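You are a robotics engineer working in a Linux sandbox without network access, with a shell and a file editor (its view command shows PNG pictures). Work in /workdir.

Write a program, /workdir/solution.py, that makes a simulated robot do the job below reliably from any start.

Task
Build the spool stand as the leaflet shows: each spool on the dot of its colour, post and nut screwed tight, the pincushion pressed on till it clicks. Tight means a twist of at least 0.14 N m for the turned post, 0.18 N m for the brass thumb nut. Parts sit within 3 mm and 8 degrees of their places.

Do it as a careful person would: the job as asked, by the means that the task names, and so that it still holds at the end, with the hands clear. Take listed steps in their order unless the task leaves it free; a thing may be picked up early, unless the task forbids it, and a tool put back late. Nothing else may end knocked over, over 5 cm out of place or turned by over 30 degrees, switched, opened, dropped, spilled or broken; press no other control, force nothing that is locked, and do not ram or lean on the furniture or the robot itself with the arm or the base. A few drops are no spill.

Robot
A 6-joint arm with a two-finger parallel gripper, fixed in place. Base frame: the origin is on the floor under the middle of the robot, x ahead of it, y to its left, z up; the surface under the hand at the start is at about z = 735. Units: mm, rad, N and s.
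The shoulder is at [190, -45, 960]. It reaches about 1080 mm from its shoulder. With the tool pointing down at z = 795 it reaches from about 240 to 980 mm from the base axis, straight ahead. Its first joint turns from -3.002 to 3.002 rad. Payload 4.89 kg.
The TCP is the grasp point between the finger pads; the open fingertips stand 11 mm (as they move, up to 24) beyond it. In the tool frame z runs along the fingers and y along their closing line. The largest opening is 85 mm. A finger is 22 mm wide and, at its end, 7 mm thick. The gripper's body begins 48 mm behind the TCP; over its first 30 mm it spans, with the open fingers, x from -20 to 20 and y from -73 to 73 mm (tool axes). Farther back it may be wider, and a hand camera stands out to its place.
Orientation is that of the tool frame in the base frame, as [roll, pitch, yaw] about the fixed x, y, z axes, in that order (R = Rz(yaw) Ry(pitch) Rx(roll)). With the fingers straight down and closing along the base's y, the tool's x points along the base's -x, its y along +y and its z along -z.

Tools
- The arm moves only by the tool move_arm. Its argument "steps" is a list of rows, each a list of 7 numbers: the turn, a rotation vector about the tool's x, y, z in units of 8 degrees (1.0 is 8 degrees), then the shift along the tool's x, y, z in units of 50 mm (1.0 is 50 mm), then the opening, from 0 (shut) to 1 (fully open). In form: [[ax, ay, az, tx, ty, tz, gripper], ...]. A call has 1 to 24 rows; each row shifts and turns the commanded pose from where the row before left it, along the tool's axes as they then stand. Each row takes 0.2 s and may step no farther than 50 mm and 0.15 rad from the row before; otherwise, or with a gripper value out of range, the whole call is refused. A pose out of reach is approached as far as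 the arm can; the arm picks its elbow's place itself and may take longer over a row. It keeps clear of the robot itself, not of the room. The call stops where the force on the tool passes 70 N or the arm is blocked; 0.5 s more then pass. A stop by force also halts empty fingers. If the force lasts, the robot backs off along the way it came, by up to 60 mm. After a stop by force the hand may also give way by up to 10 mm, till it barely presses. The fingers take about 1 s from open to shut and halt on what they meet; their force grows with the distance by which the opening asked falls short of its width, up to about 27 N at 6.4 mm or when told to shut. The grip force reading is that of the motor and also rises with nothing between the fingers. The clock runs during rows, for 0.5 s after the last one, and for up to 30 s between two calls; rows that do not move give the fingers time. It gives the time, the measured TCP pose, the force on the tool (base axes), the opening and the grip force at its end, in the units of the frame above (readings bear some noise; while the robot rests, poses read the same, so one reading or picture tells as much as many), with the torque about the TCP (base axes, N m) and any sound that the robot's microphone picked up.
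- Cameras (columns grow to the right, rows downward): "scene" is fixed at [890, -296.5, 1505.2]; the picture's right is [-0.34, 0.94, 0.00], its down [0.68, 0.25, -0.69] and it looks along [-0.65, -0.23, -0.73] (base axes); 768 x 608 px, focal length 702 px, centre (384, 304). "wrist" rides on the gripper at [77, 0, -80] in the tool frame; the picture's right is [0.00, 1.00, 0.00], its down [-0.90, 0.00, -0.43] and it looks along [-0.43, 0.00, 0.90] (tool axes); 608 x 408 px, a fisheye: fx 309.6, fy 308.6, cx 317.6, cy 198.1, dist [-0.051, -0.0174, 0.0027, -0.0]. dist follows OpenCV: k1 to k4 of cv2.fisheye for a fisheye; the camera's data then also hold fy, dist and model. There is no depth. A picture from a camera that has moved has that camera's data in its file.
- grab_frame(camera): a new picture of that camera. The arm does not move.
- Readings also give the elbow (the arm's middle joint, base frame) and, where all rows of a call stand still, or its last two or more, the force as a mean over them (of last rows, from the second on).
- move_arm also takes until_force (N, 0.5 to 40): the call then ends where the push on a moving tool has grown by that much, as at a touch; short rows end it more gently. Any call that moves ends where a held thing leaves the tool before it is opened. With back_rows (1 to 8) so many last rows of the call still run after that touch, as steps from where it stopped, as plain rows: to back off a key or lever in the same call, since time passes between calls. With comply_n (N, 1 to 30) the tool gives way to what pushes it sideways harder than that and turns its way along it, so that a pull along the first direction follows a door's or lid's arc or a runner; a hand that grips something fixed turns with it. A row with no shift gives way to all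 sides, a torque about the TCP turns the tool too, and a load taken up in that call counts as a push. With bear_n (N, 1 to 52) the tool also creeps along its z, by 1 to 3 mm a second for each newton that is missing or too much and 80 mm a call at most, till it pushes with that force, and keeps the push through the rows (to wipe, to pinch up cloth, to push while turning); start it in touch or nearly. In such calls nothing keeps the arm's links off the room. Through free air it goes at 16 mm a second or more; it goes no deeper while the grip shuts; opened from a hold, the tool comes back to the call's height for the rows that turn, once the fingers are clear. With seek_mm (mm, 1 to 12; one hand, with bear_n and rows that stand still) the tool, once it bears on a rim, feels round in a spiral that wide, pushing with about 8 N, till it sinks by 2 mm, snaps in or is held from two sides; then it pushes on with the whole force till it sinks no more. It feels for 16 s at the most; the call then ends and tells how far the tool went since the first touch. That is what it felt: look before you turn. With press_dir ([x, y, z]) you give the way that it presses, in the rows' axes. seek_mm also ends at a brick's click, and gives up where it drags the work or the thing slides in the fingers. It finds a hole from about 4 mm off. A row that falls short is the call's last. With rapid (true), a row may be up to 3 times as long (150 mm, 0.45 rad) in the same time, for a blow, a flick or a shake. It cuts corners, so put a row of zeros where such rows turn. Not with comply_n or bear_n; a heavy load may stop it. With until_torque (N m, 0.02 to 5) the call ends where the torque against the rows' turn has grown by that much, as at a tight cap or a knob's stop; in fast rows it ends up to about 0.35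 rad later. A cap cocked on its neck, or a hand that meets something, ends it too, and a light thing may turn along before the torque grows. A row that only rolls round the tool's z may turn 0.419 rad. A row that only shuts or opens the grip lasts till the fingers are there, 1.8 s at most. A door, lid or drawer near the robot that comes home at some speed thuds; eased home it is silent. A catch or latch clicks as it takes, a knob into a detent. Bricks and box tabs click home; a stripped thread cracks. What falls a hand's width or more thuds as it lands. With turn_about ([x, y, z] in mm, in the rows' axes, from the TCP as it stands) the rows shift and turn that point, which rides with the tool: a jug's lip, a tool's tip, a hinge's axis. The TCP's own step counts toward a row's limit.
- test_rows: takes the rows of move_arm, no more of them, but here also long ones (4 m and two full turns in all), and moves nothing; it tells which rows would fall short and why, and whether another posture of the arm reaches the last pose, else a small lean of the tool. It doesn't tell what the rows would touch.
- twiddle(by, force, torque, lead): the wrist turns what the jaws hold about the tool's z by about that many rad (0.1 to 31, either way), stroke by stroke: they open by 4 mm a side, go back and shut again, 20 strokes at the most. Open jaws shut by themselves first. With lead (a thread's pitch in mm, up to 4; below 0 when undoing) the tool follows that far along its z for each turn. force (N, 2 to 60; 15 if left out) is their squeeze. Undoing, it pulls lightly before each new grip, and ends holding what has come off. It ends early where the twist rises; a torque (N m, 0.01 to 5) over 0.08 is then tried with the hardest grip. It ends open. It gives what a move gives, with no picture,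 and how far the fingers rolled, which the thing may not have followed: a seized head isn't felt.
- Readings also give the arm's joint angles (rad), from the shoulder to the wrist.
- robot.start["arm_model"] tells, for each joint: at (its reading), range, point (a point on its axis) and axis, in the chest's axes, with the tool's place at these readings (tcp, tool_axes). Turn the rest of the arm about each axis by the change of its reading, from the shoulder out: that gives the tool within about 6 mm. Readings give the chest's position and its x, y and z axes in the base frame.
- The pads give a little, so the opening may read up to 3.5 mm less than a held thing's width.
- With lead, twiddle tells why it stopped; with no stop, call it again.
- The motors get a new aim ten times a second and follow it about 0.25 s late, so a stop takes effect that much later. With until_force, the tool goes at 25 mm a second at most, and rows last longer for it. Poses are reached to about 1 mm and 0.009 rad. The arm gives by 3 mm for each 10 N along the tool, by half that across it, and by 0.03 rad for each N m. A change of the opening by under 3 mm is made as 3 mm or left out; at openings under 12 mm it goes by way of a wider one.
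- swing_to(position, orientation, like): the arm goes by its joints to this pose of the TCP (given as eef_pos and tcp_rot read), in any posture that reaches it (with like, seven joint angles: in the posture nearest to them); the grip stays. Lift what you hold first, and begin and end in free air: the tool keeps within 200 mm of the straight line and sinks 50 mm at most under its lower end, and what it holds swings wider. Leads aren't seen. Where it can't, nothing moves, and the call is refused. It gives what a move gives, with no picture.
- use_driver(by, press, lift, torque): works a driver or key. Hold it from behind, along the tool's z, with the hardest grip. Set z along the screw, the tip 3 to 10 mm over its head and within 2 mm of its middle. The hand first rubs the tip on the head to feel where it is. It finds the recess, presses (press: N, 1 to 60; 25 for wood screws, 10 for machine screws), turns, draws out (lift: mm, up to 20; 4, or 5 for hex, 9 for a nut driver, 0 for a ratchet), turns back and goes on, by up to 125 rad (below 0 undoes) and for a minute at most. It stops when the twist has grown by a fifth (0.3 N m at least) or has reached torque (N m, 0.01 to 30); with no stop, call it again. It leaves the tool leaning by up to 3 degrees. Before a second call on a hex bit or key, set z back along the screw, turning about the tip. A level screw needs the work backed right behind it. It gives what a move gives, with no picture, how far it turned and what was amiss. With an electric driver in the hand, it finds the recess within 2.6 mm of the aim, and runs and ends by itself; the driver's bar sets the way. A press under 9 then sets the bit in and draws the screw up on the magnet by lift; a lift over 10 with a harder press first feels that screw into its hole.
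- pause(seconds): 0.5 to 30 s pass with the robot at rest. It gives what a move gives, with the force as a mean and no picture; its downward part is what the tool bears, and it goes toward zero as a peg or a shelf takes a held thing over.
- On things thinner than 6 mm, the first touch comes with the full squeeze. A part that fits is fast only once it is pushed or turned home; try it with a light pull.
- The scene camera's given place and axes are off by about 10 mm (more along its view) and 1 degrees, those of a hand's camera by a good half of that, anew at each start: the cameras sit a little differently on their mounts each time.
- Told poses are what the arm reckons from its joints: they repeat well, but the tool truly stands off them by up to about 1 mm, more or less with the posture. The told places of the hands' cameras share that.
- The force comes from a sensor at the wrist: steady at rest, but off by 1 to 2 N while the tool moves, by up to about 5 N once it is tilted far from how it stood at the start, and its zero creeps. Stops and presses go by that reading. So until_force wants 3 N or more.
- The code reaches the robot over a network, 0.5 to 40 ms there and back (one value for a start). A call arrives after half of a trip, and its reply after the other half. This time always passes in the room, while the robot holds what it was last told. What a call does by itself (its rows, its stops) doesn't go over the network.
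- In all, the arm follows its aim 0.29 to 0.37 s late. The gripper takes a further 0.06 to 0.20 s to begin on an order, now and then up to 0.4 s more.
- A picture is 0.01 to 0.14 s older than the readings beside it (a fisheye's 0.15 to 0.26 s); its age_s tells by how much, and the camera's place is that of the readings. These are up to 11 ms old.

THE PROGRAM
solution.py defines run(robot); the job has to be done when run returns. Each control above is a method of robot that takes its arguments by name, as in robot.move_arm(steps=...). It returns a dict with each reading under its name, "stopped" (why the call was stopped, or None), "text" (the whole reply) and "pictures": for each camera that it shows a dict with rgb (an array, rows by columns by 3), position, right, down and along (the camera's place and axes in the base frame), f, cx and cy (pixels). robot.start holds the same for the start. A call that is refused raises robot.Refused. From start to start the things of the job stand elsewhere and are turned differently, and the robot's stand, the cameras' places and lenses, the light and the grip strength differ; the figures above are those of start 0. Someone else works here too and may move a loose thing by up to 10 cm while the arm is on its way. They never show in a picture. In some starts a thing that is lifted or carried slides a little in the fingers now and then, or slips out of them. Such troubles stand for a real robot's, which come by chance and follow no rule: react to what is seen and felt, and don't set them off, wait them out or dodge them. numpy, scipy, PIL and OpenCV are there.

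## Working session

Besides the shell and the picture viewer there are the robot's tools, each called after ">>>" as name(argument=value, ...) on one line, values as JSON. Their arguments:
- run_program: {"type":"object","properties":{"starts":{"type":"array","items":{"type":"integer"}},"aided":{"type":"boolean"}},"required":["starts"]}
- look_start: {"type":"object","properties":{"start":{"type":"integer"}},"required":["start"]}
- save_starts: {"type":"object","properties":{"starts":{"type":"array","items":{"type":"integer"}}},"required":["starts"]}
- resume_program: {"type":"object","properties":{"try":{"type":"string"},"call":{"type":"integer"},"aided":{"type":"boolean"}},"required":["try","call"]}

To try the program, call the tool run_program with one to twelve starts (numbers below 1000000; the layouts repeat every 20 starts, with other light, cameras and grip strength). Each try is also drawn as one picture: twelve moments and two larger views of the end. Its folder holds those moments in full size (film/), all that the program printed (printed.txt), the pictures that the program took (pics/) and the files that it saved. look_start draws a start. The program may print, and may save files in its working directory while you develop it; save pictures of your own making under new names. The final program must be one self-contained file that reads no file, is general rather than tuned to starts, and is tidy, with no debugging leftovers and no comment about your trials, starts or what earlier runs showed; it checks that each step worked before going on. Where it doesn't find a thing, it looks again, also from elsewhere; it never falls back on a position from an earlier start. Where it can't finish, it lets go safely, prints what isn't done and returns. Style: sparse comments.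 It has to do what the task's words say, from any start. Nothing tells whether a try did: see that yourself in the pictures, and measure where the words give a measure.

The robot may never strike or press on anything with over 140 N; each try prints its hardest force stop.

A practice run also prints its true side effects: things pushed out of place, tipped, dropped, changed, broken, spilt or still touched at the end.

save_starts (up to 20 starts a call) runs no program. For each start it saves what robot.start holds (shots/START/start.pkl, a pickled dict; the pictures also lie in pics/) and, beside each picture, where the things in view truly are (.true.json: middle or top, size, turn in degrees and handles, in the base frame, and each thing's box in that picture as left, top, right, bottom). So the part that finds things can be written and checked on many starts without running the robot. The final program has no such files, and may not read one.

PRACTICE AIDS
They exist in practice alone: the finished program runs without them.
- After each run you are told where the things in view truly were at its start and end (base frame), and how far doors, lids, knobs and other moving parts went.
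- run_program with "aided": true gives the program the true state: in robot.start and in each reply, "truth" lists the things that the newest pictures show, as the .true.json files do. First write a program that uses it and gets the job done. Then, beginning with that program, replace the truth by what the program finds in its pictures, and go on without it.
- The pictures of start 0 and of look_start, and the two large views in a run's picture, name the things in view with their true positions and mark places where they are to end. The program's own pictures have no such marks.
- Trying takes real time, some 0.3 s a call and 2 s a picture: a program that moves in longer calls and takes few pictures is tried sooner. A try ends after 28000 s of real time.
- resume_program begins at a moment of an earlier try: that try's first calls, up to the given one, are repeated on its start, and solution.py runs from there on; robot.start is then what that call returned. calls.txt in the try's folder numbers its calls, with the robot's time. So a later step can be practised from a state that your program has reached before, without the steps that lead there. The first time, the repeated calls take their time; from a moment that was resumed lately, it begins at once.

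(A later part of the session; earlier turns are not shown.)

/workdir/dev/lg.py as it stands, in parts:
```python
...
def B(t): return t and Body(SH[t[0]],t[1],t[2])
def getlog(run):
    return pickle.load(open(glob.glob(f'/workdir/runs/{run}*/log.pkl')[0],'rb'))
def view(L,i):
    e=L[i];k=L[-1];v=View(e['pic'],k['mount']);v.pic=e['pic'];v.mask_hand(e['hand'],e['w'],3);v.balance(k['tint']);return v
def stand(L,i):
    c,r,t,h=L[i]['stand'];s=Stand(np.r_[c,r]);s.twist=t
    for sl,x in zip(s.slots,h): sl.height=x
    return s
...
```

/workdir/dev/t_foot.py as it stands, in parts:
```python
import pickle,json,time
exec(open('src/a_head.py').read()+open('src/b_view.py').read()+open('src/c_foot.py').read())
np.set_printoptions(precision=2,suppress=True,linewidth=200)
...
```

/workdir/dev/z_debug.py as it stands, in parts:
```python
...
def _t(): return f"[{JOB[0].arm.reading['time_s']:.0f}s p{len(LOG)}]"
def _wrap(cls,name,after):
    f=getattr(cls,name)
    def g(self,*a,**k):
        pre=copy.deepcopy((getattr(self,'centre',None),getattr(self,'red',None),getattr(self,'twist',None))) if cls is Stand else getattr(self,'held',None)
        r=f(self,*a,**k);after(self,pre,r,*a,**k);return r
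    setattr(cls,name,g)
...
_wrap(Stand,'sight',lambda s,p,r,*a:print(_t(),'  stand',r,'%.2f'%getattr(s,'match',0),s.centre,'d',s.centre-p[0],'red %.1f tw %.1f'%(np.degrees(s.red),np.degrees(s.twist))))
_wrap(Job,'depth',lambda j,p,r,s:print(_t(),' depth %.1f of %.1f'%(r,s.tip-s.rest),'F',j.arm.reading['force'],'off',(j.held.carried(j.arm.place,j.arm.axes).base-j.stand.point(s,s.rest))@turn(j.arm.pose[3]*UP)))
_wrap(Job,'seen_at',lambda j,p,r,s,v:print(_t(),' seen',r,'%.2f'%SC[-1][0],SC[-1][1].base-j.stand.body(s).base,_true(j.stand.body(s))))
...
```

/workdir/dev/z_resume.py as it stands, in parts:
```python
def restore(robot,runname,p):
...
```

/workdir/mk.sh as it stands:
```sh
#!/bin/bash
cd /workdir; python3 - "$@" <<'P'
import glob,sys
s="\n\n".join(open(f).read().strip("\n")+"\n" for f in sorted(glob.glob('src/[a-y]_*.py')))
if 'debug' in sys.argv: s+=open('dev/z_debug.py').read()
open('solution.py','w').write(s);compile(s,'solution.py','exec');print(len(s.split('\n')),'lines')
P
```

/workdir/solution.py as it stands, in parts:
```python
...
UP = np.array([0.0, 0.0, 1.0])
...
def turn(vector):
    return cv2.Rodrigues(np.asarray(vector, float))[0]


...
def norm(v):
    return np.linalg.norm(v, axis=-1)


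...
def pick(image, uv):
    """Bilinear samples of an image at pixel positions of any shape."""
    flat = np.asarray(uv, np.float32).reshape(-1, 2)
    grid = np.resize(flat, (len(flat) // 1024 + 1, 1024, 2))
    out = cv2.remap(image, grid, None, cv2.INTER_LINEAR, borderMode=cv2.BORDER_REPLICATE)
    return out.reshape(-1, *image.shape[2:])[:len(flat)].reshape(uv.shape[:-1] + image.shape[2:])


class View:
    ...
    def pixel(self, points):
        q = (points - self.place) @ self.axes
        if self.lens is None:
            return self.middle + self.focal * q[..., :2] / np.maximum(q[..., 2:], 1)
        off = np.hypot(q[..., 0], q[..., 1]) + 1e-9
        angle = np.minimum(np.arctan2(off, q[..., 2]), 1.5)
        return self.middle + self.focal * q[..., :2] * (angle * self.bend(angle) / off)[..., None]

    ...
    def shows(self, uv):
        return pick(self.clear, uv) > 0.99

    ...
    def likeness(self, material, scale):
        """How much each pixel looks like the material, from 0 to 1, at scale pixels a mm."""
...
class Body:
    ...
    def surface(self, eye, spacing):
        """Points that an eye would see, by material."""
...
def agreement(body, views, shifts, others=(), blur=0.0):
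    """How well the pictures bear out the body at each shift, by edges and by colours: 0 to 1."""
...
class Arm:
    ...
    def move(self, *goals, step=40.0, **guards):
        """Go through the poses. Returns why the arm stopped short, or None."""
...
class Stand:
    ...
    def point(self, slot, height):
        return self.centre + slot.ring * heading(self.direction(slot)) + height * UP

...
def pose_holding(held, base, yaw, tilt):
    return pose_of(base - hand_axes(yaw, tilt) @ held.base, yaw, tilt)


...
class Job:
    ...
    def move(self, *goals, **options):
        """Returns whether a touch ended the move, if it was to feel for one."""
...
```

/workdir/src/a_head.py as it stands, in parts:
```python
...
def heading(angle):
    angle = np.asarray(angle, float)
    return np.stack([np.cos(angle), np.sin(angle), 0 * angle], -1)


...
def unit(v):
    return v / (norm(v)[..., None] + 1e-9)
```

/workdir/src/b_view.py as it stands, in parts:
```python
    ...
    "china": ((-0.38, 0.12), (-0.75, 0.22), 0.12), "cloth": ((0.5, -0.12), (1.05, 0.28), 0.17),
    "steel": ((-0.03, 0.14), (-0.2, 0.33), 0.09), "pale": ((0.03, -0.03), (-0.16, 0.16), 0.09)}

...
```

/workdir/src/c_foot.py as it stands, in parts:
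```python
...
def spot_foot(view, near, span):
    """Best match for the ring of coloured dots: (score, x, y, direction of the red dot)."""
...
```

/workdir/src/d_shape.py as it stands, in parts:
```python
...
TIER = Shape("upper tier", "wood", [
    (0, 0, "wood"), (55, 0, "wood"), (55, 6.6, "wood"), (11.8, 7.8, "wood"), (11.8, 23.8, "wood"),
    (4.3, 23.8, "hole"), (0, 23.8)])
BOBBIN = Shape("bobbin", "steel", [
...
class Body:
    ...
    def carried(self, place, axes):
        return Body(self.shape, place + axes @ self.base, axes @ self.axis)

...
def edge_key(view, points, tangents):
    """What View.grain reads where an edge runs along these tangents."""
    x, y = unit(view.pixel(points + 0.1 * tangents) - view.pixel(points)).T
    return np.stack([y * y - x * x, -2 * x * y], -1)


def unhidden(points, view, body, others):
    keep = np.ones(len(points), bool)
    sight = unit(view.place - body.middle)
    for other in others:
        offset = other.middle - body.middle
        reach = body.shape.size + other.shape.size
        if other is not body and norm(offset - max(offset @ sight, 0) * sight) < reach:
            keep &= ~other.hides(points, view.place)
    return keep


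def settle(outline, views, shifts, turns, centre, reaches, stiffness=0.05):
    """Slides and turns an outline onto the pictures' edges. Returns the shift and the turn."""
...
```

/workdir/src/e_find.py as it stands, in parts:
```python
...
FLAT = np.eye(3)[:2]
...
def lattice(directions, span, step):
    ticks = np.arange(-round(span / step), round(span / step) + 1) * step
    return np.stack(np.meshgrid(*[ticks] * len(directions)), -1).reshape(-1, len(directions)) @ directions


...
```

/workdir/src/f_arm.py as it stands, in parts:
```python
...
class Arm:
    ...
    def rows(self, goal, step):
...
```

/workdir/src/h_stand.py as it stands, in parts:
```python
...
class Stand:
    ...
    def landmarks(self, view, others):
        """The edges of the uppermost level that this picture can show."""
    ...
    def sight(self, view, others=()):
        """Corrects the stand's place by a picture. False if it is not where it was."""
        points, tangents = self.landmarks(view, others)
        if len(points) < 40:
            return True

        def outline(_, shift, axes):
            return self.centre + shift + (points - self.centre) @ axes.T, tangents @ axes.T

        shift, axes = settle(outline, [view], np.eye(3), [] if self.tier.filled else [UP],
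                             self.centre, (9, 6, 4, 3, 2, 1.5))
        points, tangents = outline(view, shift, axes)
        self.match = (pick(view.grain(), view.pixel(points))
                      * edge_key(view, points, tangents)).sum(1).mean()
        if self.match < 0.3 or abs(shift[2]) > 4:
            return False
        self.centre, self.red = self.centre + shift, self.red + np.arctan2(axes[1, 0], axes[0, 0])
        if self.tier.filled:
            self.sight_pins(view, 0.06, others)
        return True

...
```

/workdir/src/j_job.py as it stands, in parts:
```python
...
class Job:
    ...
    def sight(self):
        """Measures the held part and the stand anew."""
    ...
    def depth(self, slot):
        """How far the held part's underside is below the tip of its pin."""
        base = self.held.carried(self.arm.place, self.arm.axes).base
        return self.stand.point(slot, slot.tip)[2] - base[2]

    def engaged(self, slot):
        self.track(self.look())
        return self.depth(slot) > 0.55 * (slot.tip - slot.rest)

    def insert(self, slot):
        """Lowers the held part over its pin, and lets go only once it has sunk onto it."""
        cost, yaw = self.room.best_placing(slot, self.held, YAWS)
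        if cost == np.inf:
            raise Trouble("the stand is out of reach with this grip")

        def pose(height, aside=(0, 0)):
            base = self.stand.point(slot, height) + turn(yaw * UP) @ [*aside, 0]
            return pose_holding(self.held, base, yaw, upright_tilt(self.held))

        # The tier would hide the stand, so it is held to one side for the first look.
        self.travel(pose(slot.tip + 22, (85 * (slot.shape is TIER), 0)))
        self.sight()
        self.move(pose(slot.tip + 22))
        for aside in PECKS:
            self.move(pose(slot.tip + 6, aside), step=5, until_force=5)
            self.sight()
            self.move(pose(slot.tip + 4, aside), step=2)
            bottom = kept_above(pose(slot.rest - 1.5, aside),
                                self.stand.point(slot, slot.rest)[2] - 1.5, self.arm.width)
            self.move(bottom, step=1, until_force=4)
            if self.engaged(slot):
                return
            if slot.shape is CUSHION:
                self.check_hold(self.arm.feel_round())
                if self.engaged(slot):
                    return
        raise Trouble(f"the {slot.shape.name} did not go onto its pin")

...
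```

View /workdir/dev/a.png

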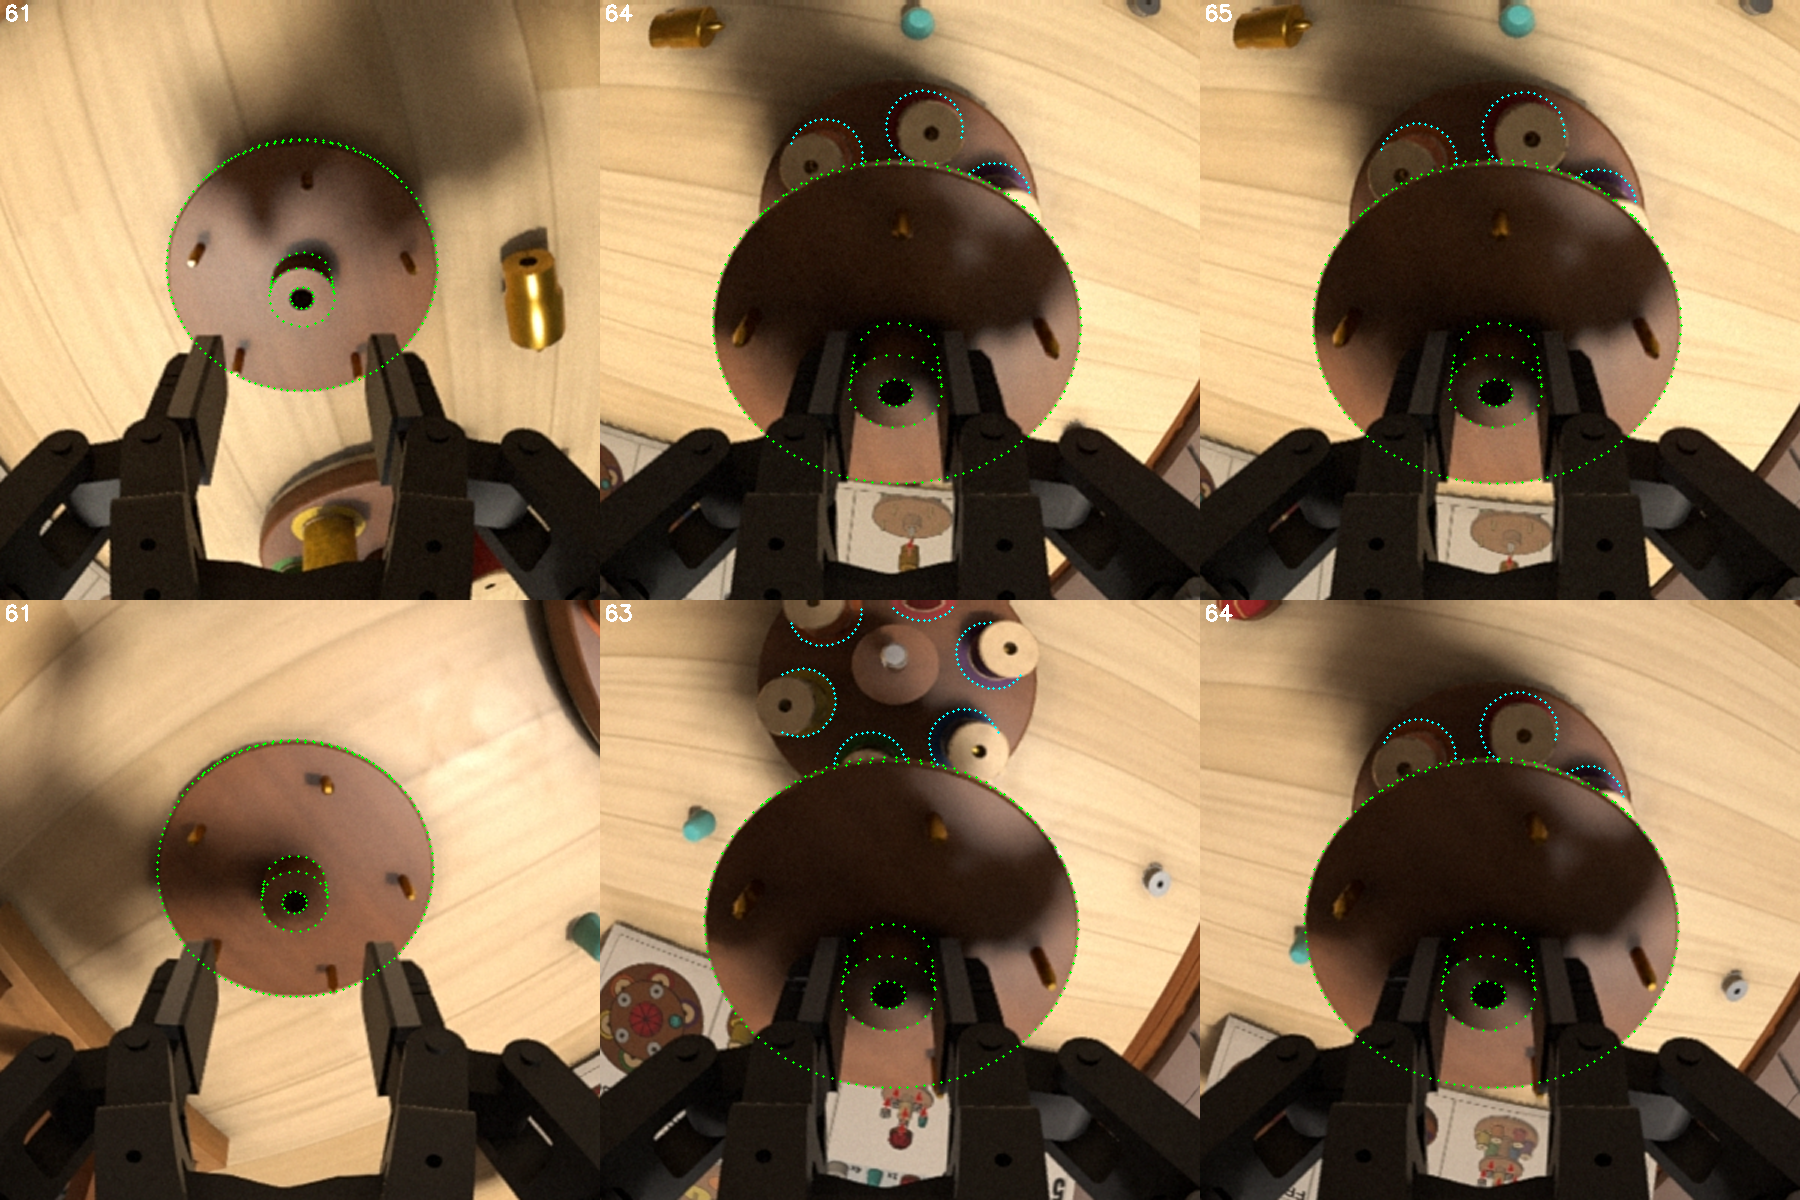

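```bash
cd /workdir && grep grab_frame runs/026_start9/calls.txt | sed -n '64,65p'; cd dev; python3 -c "
from lg import *
for r,p in (('026_start9',61),('026_start13',61),('026_start0',64),('020',59)):
    L=getlog(r);i=p-1
    while not any(b[0]=='upper tier' for b in L[i]['loose']) or L[i+2]['held'] is None: i+= 1 if any(b[0]=='upper tier' for b in L[i]['loose']) else -1
    v=view(L,i);b=[B(b) for b in L[i+1]['loose'] if b[0]=='upper tier'][0]
    sc=v.focal[0]/norm(v.place-b.middle)
    print(r,i+1,agreement(b,[v],np.zeros((1,3))),L[i]['tint'])
    for m,P in b.surface(v.place,12).items():
        uv=v.pixel(P);ok=v.shows(uv);print('  ',m,len(P),pick(v.likeness(m,sc),uv)[ok].mean(),np.percentile(pick(v.tint,uv)[ok],[10,50,90],axis=0).T.ravel())
"; cd ..; ./mk.sh debug; cat dev/z_resume.py >> solution.py; cat >> solution.py <<'E'
def _run(robot):
    j=restore(robot,'026_start9',63);sl=j.stand.tier
    np.set_printoptions(precision=2)
    yaw=j.arm.pose[3]
    pose=lambda h,a=(0,0):pose_holding(j.held,j.stand.point(sl,h)+turn(yaw*UP)@[*a,0],yaw,0)
    for h in np.arange(2,-36,-2.):
        j.arm.move(pose(sl.tip+h),step=1);r=j.arm.reading
        print(h,np.array(r['eef_pos'])-pose(sl.tip+h)[:3],r['force'],r['torque'],r['tcp_rot'],r['stopped'])
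        if r['force'][2]>15: break
E
```

```text
317 535.5 s grab_frame
321 542.0 s grab_frame
1691 linesTraceback (most recent call last):
  File "<string>", line 6, in <module>
    v=view(L,i);b=[B(b) for b in L[i+1]['loose'] if b[0]=='upper tier'][0]
                  ~~~~~~~~~~~~~~~~~~~~~~~~~~~~~~~~~~~~~~~~~~~~~~~~~~~~~^^^
IndexError: list index out of range
```

>>> resume_program(try="026_start9", call=317)

```text
start 9: the program ran to its end; ended at 563 s after 20 calls; force stops 0; side effects: spoolstand tier is still touched; picture: runs/027_start9/film.png
truly, at the start (base frame, mm): red wooden spool middle [565.0, -468.0, 755.0], turned 30.0 degrees; orange wooden spool middle [429.0, -472.0, 755.0], turned -91.0 degrees; yellow wooden spool middle [503.0, -746.0, 755.0], turned -27.0 degrees; green wooden spool middle [706.0, -566.0, 755.0], turned -79.0 degrees; blue wooden spool middle [689.0, -507.0, 755.0], turned -132.0 degrees; purple wooden spool middle [745.0, -668.0, 755.0], turned 164.0 degrees; upper tier middle [315.0, -590.0, 747.0], turned -180.0 degrees; wound steel bobbin middle [358.0, -427.0, 741.0], turned -34.0 degrees; wound steel bobbin middle [617.0, -678.0, 741.0], turned -76.0 degrees; wound steel bobbin middle [609.0, -401.0, 741.0], turned -122.0 degrees; wound steel bobbin middle [684.0, -723.0, 741.0], turned -104.0 degrees; china thimble middle [481.0, -472.0, 747.0], turned -176.0 degrees; turned post middle [195.0, -727.0, 750.0], turned 161.0 degrees; brass thumb nut middle [351.0, -495.0, 749.0], turned -174.0 degrees; pincushion top middle [173.0, -445.0, 754.0], turned 55.0 degrees; grooved post middle [135.0, -570.0, 806.0], turned 180.0 degrees
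truly, at the end (base frame, mm): red wooden spool middle [501.0, -530.0, 779.0], turned 16.0 degrees; orange wooden spool middle [452.0, -557.0, 779.0], turned -15.0 degrees; green wooden spool middle [500.0, -640.0, 779.0], turned -19.0 degrees; blue wooden spool middle [547.0, -612.0, 779.0], turned -72.0 degrees; purple wooden spool middle [548.0, -558.0, 779.0], turned -15.0 degrees; upper tier middle [500.0, -586.0, 857.0], turned 127.0 degrees; wound steel bobbin middle [358.0, -427.0, 741.0], turned -34.0 degrees; wound steel bobbin middle [617.0, -678.0, 741.0], turned -76.0 degrees; wound steel bobbin middle [609.0, -401.0, 741.0], turned -122.0 degrees; wound steel bobbin middle [684.0, -723.0, 741.0], turned -104.0 degrees; china thimble middle [481.0, -472.0, 747.0], turned -176.0 degrees; turned post middle [500.0, -585.0, 820.0], turned 19.0 degrees; brass thumb nut middle [351.0, -495.0, 749.0], turned -174.0 degrees; pincushion top middle [173.0, -445.0, 754.0], turned 55.0 degrees; stand foot middle [500.0, -585.0, 763.0], turned 180.0 degrees; spool stand leaflet middle [430.0, -920.0, 868.0], turned -175.0 degrees
 None
-14.0 [-0.01  0.48 -0.57] [0.3, 0.3, -0.3] [-0.03, 0.07, 0.03] [3.14, -0.004, 1.831] None
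-16.0 [-0.11  0.28 -0.67] [-0.9, 2.4, 0.9] [0.09, 0.07, 0.01] [3.141, -0.006, 1.831] None
-18.0 [ 0.09  0.58 -0.57] [0.2, 0.4, 0.2] [0.01, 0.05, 0.01] [3.14, -0.004, 1.831] None
-20.0 [ 0.29  0.58 -1.17] [0.5, 1.0, 0.1] [-0.07, 0.1, 0.01] [3.14, -0.004, 1.831] None
-22.0 [ 0.09  0.48 -1.07] [0.6, 1.3, -0.1] [-0.07, 0.13, 0.01] [3.14, -0.004, 1.831] None
-24.0 [ 0.19  0.68 -0.97] [-1.4, 3.8, 1.3] [0.0, 0.06, 0.01] [3.141, -0.006, 1.831] None
-26.0 [ 0.29  0.58 -1.27] [0.0, 0.2, -0.5] [0.03, 0.04, 0.01] [3.14, -0.004, 1.831] None
-28.0 [ 0.29  0.68 -1.67] [-0.2, 0.6, -0.1] [-0.03, 0.01, 0.01] [3.14, -0.004, 1.831] None
-30.0 [ 0.29  0.68 -1.27] [-2.0, 3.7, 1.6] [0.05, 0.0, 0.02] [3.141, -0.007, 1.831] None
-32.0 [ 0.29  0.68 -0.87] [-1.6, 3.7, 1.7] [-0.02, 0.05, 0.01] [3.141, -0.005, 1.831] None
-34.0 [ 0.19  0.68 -0.77] [-1.7, 3.9, 2.2] [-0.04, 0.05, -0.01] [3.141, -0.005, 1.831] None
cpu 4
```

```bash
cd /workdir/dev; python3 -c "
from lg import *
for r,p in (('026_start9',61),('026_start13',61),('020',59)):
    L=getlog(r);i=p-1
    v=view(L,i);b=[B(b) for b in L[i]['loose'] if b[0]=='upper tier'][0]
    sc=v.focal[0]/norm(v.place-b.middle)
    print(r,i+1,agreement(b,[v],np.zeros((1,3))),L[i]['tint'])
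    for m,P in b.surface(v.place,12).items():
        uv=v.pixel(P);ok=v.shows(uv);print('  ',m,len(P),pick(v.likeness(m,sc),uv)[ok].mean(),np.percentile(pick(v.tint,uv)[ok],[10,50,90],axis=0).T.ravel())
"
```

```text
026_start9 61 [0.2] [ 0.18 -0.32]
   wood 74 0.15403269 [ 0.02  0.07  0.19 -0.    0.12  0.16]
   hole 10 1.0 [ 0.28  0.36  0.53 -0.01  0.09  0.18]
026_start13 61 [0.68] [ 0.18 -0.29]
   wood 74 0.7860592 [ 0.14  0.23  0.31 -0.21 -0.06  0.06]
   hole 10 1.0 [0.16 0.29 0.36 0.1  0.17 0.2 ]
020 59 [0.61] [ 0.11 -0.24]
   wood 74 0.91640365 [ 0.22  0.28  0.32 -0.23 -0.13 -0.03]
   hole 10 1.0 [ 0.22  0.25  0.31 -0.15  0.11  0.24]
```

```bash
cd /workdir && cat > dev/t_sight.py <<'E'
from lg import *
np.set_printoptions(precision=1,suppress=True,linewidth=200)
rng=np.random.default_rng(0)
for r in sys.argv[1:]:
    L=getlog(r);rows=[]
    for i in range(12,len(L)-1):
        if L[i]['stand'][3][7] is None and i>70: break
        s=stand(L,i);v=view(L,i)
        if norm((v.hand[0]-s.centre)[:2])>100 or (L[i+1]['stand'][0]==L[i]['stand'][0]).all(): continue
        h=B(L[i]['held']);oth=[h.carried(*v.hand)] if h else []
        n=len(s.landmarks(v,oth)[0]);c0=s.centre.copy();ok=s.sight(v,oth);c1=s.centre.copy();m=getattr(s,'match',0)
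        s=stand(L,i);s.centre=s.centre+5*heading(rng.uniform(0,7));ok2=s.sight(v,oth)
        rows.append((i+1,n,m,norm(c1-c0),ok,ok2,norm(s.centre-c1),getattr(s,'match',0),h.shape.name[:3] if h else '-'))
    R=np.array([x[1:4] for x in rows]);print(r,len(rows),'n',np.percentile(R[:,0],[0,10,50]),'match',np.percentile(R[:,1],[0,10,50])*100,'shift',np.percentile(R[:,2],[50,90,100]))
    print('  odd:',['p%d n%d m%.2f d%.1f %s | %s %.1f m%.2f %s'%x for x in rows if x[1]<90 or x[2]<.5 or x[3]>1.5 or x[6]>1][:14])
E
python3 dev/t_sight.py 020 023_start1 026_start0 026_start9 026_start13
```

```text
020 96 n [ 83.  108.5 290. ] match [60.  63.8 68.8] shift [0.8 1.3 2. ]
  odd: ['p26 n89 m0.78 d0.4 True | True 0.0 m0.81 red', 'p46 n132 m0.83 d0.2 True | True 4.7 m0.54 -', 'p56 n83 m0.75 d0.5 True | True 0.1 m0.79 pur', 'p58 n100 m0.74 d0.1 True | True 7.4 m0.37 -', 'p62 n86 m0.69 d0.3 True | False 4.7 m0.49 upp', 'p71 n422 m0.60 d1.6 True | True 0.0 m0.60 nut', 'p79 n401 m0.64 d1.5 True | True 0.0 m0.64 -', 'p81 n344 m0.69 d1.8 True | True 0.0 m0.68 -', 'p92 n232 m0.72 d1.7 True | True 1.4 m0.71 bob', 'p93 n241 m0.69 d1.6 True | True 0.3 m0.68 bob', 'p98 n224 m0.68 d0.8 True | False 5.7 m0.44 bob', 'p104 n220 m0.70 d0.7 True | True 2.9 m0.43 bob', 'p118 n311 m0.64 d2.0 True | True 0.0 m0.64 pin']
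023_start1 24 n [ 80.   99.3 116.5] match [68.5 72.1 80.6] shift [0.3 0.5 0.6]
  odd: ['p24 n89 m0.80 d0.2 True | True 0.0 m0.74 red', 'p48 n101 m0.81 d0.3 True | True 3.0 m0.57 blu', 'p63 n80 m0.72 d0.3 True | True 0.1 m0.67 pur']
026_start0 62 n [ 68.  104.2 226.5] match [58.3 61.8 72.4] shift [0.5 1.2 2.2]
  odd: ['p44 n115 m0.81 d1.1 True | False 5.3 m0.26 -', 'p47 n130 m0.87 d1.6 True | True 0.1 m0.86 gre', 'p60 n79 m0.79 d0.4 True | True 0.1 m0.76 pur', 'p65 n141 m0.79 d1.2 True | False 5.4 m0.45 upp', 'p66 n68 m0.72 d0.9 True | True 7.9 m0.38 upp', 'p97 n249 m0.73 d0.4 True | True 3.0 m0.44 bob', 'p102 n221 m0.72 d2.2 True | True 0.1 m0.68 bob', 'p103 n237 m0.72 d1.2 True | True 1.8 m0.65 bob', 'p115 n231 m0.68 d0.3 True | True 3.3 m0.41 bob', 'p117 n226 m0.69 d0.8 True | False 5.5 m0.43 bob', 'p122 n227 m0.73 d1.7 True | True 1.1 m0.63 thi', 'p123 n222 m0.70 d0.5 True | False 4.8 m0.41 thi']
026_start9 29 n [ 62.   84.6 100. ] match [60.3 71.  80.1] shift [0.3 0.6 0.8]
  odd: ['p27 n86 m0.80 d0.2 True | True 0.1 m0.80 red', 'p28 n79 m0.80 d0.1 True | True 0.0 m0.72 red', 'p30 n89 m0.84 d0.3 True | True 0.0 m0.75 -', 'p40 n89 m0.80 d0.3 True | True 0.0 m0.80 yel', 'p46 n86 m0.85 d0.3 True | True 0.0 m0.81 gre', 'p48 n89 m0.80 d0.4 True | True 3.4 m0.45 -', 'p52 n87 m0.80 d0.5 True | True 0.1 m0.80 blu', 'p54 n88 m0.84 d0.2 True | False 5.1 m0.33 -', 'p60 n117 m0.71 d0.2 True | False 4.8 m0.36 -', 'p64 n65 m0.60 d0.1 True | True 5.0 m0.42 upp', 'p66 n62 m0.64 d0.8 True | True 5.2 m0.43 upp']
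026_start13 28 n [61.  77.1 95. ] match [34.8 68.5 79.6] shift [0.3 0.5 7.9]
  odd: ['p27 n85 m0.81 d0.1 True | True 0.0 m0.76 red', 'p28 n78 m0.79 d0.4 True | True 0.0 m0.79 red', 'p40 n89 m0.79 d0.1 True | True 0.0 m0.80 yel', 'p42 n85 m0.81 d0.2 True | True 0.1 m0.80 -', 'p48 n113 m0.78 d0.3 True | True 5.9 m0.43 -', 'p52 n84 m0.80 d0.3 True | True 0.1 m0.81 blu', 'p54 n82 m0.86 d0.3 True | True 5.1 m0.49 -', 'p57 n75 m0.68 d0.2 True | True 5.2 m0.52 pur', 'p58 n75 m0.66 d0.1 True | True 5.7 m0.38 pur', 'p60 n95 m0.69 d0.2 True | True 4.9 m0.38 -', 'p68 n61 m0.35 d7.9 True | False 12.0 m0.35 upp']
```

```bash
cd /workdir && python3 - <<'E'
p='src/h_stand.py';s=open(p).read()
a=s.index('        points, tangents = self.landmarks(view, others)\n        if len');b=s.index('        self.centre, self.red = self.centre + shift')
s=s[:a]+'''        points, tangents = self.landmarks(view, others)
        if len(points) < 70:
            return True
        offsets = lattice(FLAT, 10, 1)
        offset = offsets[edge_match(view, points + offsets[:, None], tangents, 1).argmax()]

        def outline(_, shift, axes):
            return self.centre + offset + shift + (points - self.centre) @ axes.T, tangents @ axes.T

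        shift, axes = settle(outline, [view], np.eye(3), [] if self.tier.filled else [UP],
                             self.centre + offset, (3, 3, 2, 1.5))
        self.match = edge_match(view, *outline(view, shift, axes))
        shift += offset
        if self.match < (0.3 if norm(shift) < 2.5 else 0.52) or abs(shift[2]) > 4:
            return False
'''+s[b:]
open(p,'w').write(s)
p='src/d_shape.py';s=open(p).read()
s=s.replace('''def unhidden(''','''def edge_match(view, points, tangents, blur=0):
    """How well the picture's edges run along these outlines, from -1 to 1."""
    grain = pick(view.grain(blur), view.pixel(points))
    return (grain * edge_key(view, points, tangents)).sum(-1).mean(-1)


def unhidden(''')
s=s.replace('''    x, y = unit(view.pixel(points + 0.1 * tangents) - view.pixel(points)).T
''','''    x, y = np.moveaxis(unit(view.pixel(points + 0.1 * tangents) - view.pixel(points)), -1, 0)
''')
s=s.replace('''    (0, 0, "wood"), (55, 0, "wood"), (55, 6.6, "wood"), (11.8, 7.8, "wood"), (11.8, 23.8, "wood"),
    (4.3, 23.8, "hole"), (0, 23.8)])''','''    (0, 0, "sheen"), (55, 0, "sheen"), (55, 6.6, "sheen"), (11.8, 7.8, "sheen"),
    (11.8, 23.8, "sheen"), (4.3, 23.8, "hole"), (0, 23.8)])''')
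open(p,'w').write(s)
p='src/b_view.py';s=open(p).read()
s=s.replace('''"pale": ((0.03, -0.03), (-0.16, 0.16), 0.09)}''','''"pale": ((0.03, -0.03), (-0.16, 0.16), 0.09),
    "sheen": ((0.03, 0.17), (0.36, -0.28), 0.09)}''')
open(p,'w').write(s)
p='src/j_job.py';s=open(p).read()
s=s.replace('''            self.move(bottom, step=1, until_force=4)
            if self.engaged''','''            self.lower(slot, bottom)
            if self.engaged''')
s=s.replace('''    def engaged(self''','''    def lower(self, slot, bottom):
        """Goes down till the part stops sinking, giving way where it rubs on the pin."""
        for _ in range(5):
            before = self.depth(slot)
            if not self.move(bottom, step=1, until_force=4) or self.depth(slot) < max(before + 1, 2):
                return
            bottom[:2] = self.arm.pose[:2]

    def engaged(self''')
open(p,'w').write(s)
p='dev/z_debug.py';s=open(p).read()
s=s.replace("_wrap(Job,'depth',lambda j,p,r,s:print(_t(),' depth %.1f of %.1f'%(r,","_wrap(Job,'engaged',lambda j,p,r,s:print(_t(),' depth %.1f of %.1f'%(j.depth(s),")
open(p,'w').write(s)
E
python3 dev/t_sight.py 020 023_start1 026_start0 026_start9 026_start13
cat > dev/t_spot.py <<'E'
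from lg import *
for r in sys.argv[1:]:
    L=getlog(r);o=[]
    for i in range(50,len(L)):
        s=stand(L,i)
        if s.tier.filled: break
        v=view(L,i);sc,x,y,red=spot_foot(v,s.centre,190);o.append('p%d %.2f d%.0f r%.0f h%.0f'%(i+1,sc,norm([x,y]-s.centre[:2]),np.degrees(red),v.place[2]-758))
    print(r,o[:22])
E
python3 dev/t_spot.py 023_start1 026_start9
```

```text
020 96 n [ 83.  108.5 290. ] match [59.9 63.5 68.4] shift [0.8 1.4 2.2]
  odd: ['p26 n89 m0.77 d0.4 True | True 0.0 m0.81 red', 'p56 n83 m0.75 d0.5 True | True 0.0 m0.79 pur', 'p62 n86 m0.69 d0.3 True | True 0.1 m0.68 upp', 'p71 n422 m0.60 d1.6 True | True 0.0 m0.60 nut', 'p79 n401 m0.64 d1.5 True | True 0.0 m0.64 -', 'p81 n344 m0.69 d1.8 True | True 0.0 m0.68 -', 'p86 n226 m0.69 d2.2 True | True 0.1 m0.70 bob', 'p92 n232 m0.72 d1.7 True | True 0.3 m0.74 bob', 'p93 n241 m0.69 d1.7 True | True 0.1 m0.68 bob', 'p95 n284 m0.61 d1.4 True | True 2.5 m0.70 -', 'p118 n311 m0.64 d1.9 True | True 0.0 m0.65 pin']
023_start1 24 n [ 80.   99.3 116.5] match [68.7 72.2 80.6] shift [0.4 0.5 0.6]
  odd: ['p24 n89 m0.80 d0.3 True | True 0.1 m0.74 red', 'p63 n80 m0.72 d0.4 True | True 0.0 m0.67 pur']
026_start0 62 n [ 68.  104.2 226.5] match [ 0.  61.1 72.4] shift [0.5 1.2 2.2]
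  odd: ['p47 n130 m0.87 d1.6 True | True 0.1 m0.86 gre', 'p60 n79 m0.79 d0.4 True | True 0.0 m0.76 pur', 'p66 n68 m0.00 d0.0 True | True 5.0 m0.00 upp', 'p102 n221 m0.72 d2.2 True | True 0.2 m0.69 bob', 'p103 n237 m0.72 d1.2 True | True 1.7 m0.65 bob', 'p122 n227 m0.73 d1.7 True | True 0.0 m0.73 thi']
026_start9 29 n [ 62.   84.6 100. ] match [ 0.  70.9 80.1] shift [0.3 0.5 1. ]
  odd: ['p27 n86 m0.81 d0.2 True | True 0.0 m0.80 red', 'p28 n79 m0.80 d0.2 True | True 0.1 m0.72 red', 'p30 n89 m0.84 d0.3 True | True 0.1 m0.75 -', 'p40 n89 m0.80 d0.3 True | True 0.2 m0.80 yel', 'p46 n86 m0.85 d0.3 True | True 0.0 m0.81 gre', 'p48 n89 m0.80 d0.4 True | True 0.0 m0.76 -', 'p52 n87 m0.80 d0.5 True | True 0.1 m0.80 blu', 'p54 n88 m0.84 d0.1 True | True 0.0 m0.80 -', 'p64 n65 m0.00 d0.0 True | True 5.0 m0.00 upp', 'p66 n62 m0.00 d0.0 True | True 5.0 m0.00 upp']
026_start13 28 n [61.  77.1 95. ] match [ 0.  68.5 79.5] shift [0.3 0.4 0.5]
  odd: ['p27 n85 m0.81 d0.1 True | True 0.1 m0.76 red', 'p28 n78 m0.79 d0.3 True | True 0.1 m0.79 red', 'p40 n89 m0.79 d0.2 True | True 0.1 m0.80 yel', 'p42 n85 m0.81 d0.2 True | True 0.1 m0.80 -', 'p52 n84 m0.80 d0.3 True | True 0.1 m0.81 blu', 'p54 n82 m0.86 d0.3 True | True 0.0 m0.86 -', 'p57 n75 m0.68 d0.3 True | True 0.2 m0.64 pur', 'p58 n75 m0.66 d0.1 True | True 0.0 m0.64 pur', 'p68 n61 m0.00 d0.0 True | True 5.0 m0.00 upp']
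023_start1 ['p51 0.42 d114 r195 h150', 'p52 0.43 d103 r330 h229', 'p53 0.62 d3 r90 h231', 'p54 0.35 d200 r270 h229', 'p55 0.35 d218 r270 h152', 'p56 0.33 d247 r270 h96', 'p57 0.41 d105 r330 h229', 'p58 0.77 d3 r90 h231', 'p59 0.42 d110 r300 h231', 'p60 0.34 d204 r270 h151', 'p61 0.37 d228 r270 h97', 'p62 0.48 d3 r90 h175', 'p63 0.45 d3 r90 h159', 'p64 0.47 d3 r90 h121', 'p65 0.52 d3 r90 h155', 'p66 0.38 d119 r90 h147', 'p67 0.37 d133 r135 h90', 'p68 0.42 d14 r105 h230', 'p69 0.55 d3 r90 h230', 'p70 0.35 d143 r75 h230', 'p71 0.41 d42 r90 h146', 'p72 0.32 d164 r150 h90']
026_start9 ['p51 0.41 d114 r285 h177', 'p52 0.41 d3 r90 h162', 'p53 0.41 d96 r285 h125', 'p54 0.45 d3 r90 h160', 'p55 0.31 d207 r0 h173', 'p56 0.19 d212 r195 h118', 'p57 0.48 d3 r90 h196', 'p58 0.44 d3 r90 h180', 'p59 0.44 d53 r105 h143', 'p60 0.42 d71 r105 h177', 'p61 0.44 d87 r345 h152', 'p62 0.44 d227 r180 h95', 'p63 0.40 d91 r195 h262', 'p64 0.39 d104 r45 h245', 'p65 0.39 d89 r15 h228', 'p66 0.39 d104 r45 h244', 'p67 0.40 d89 r15 h229', 'p68 0.39 d96 r15 h245', 'p69 0.46 d138 r345 h303', 'p70 0.39 d105 r90 h303', 'p71 0.41 d91 r195 h263', 'p72 0.39 d108 r45 h245']
```

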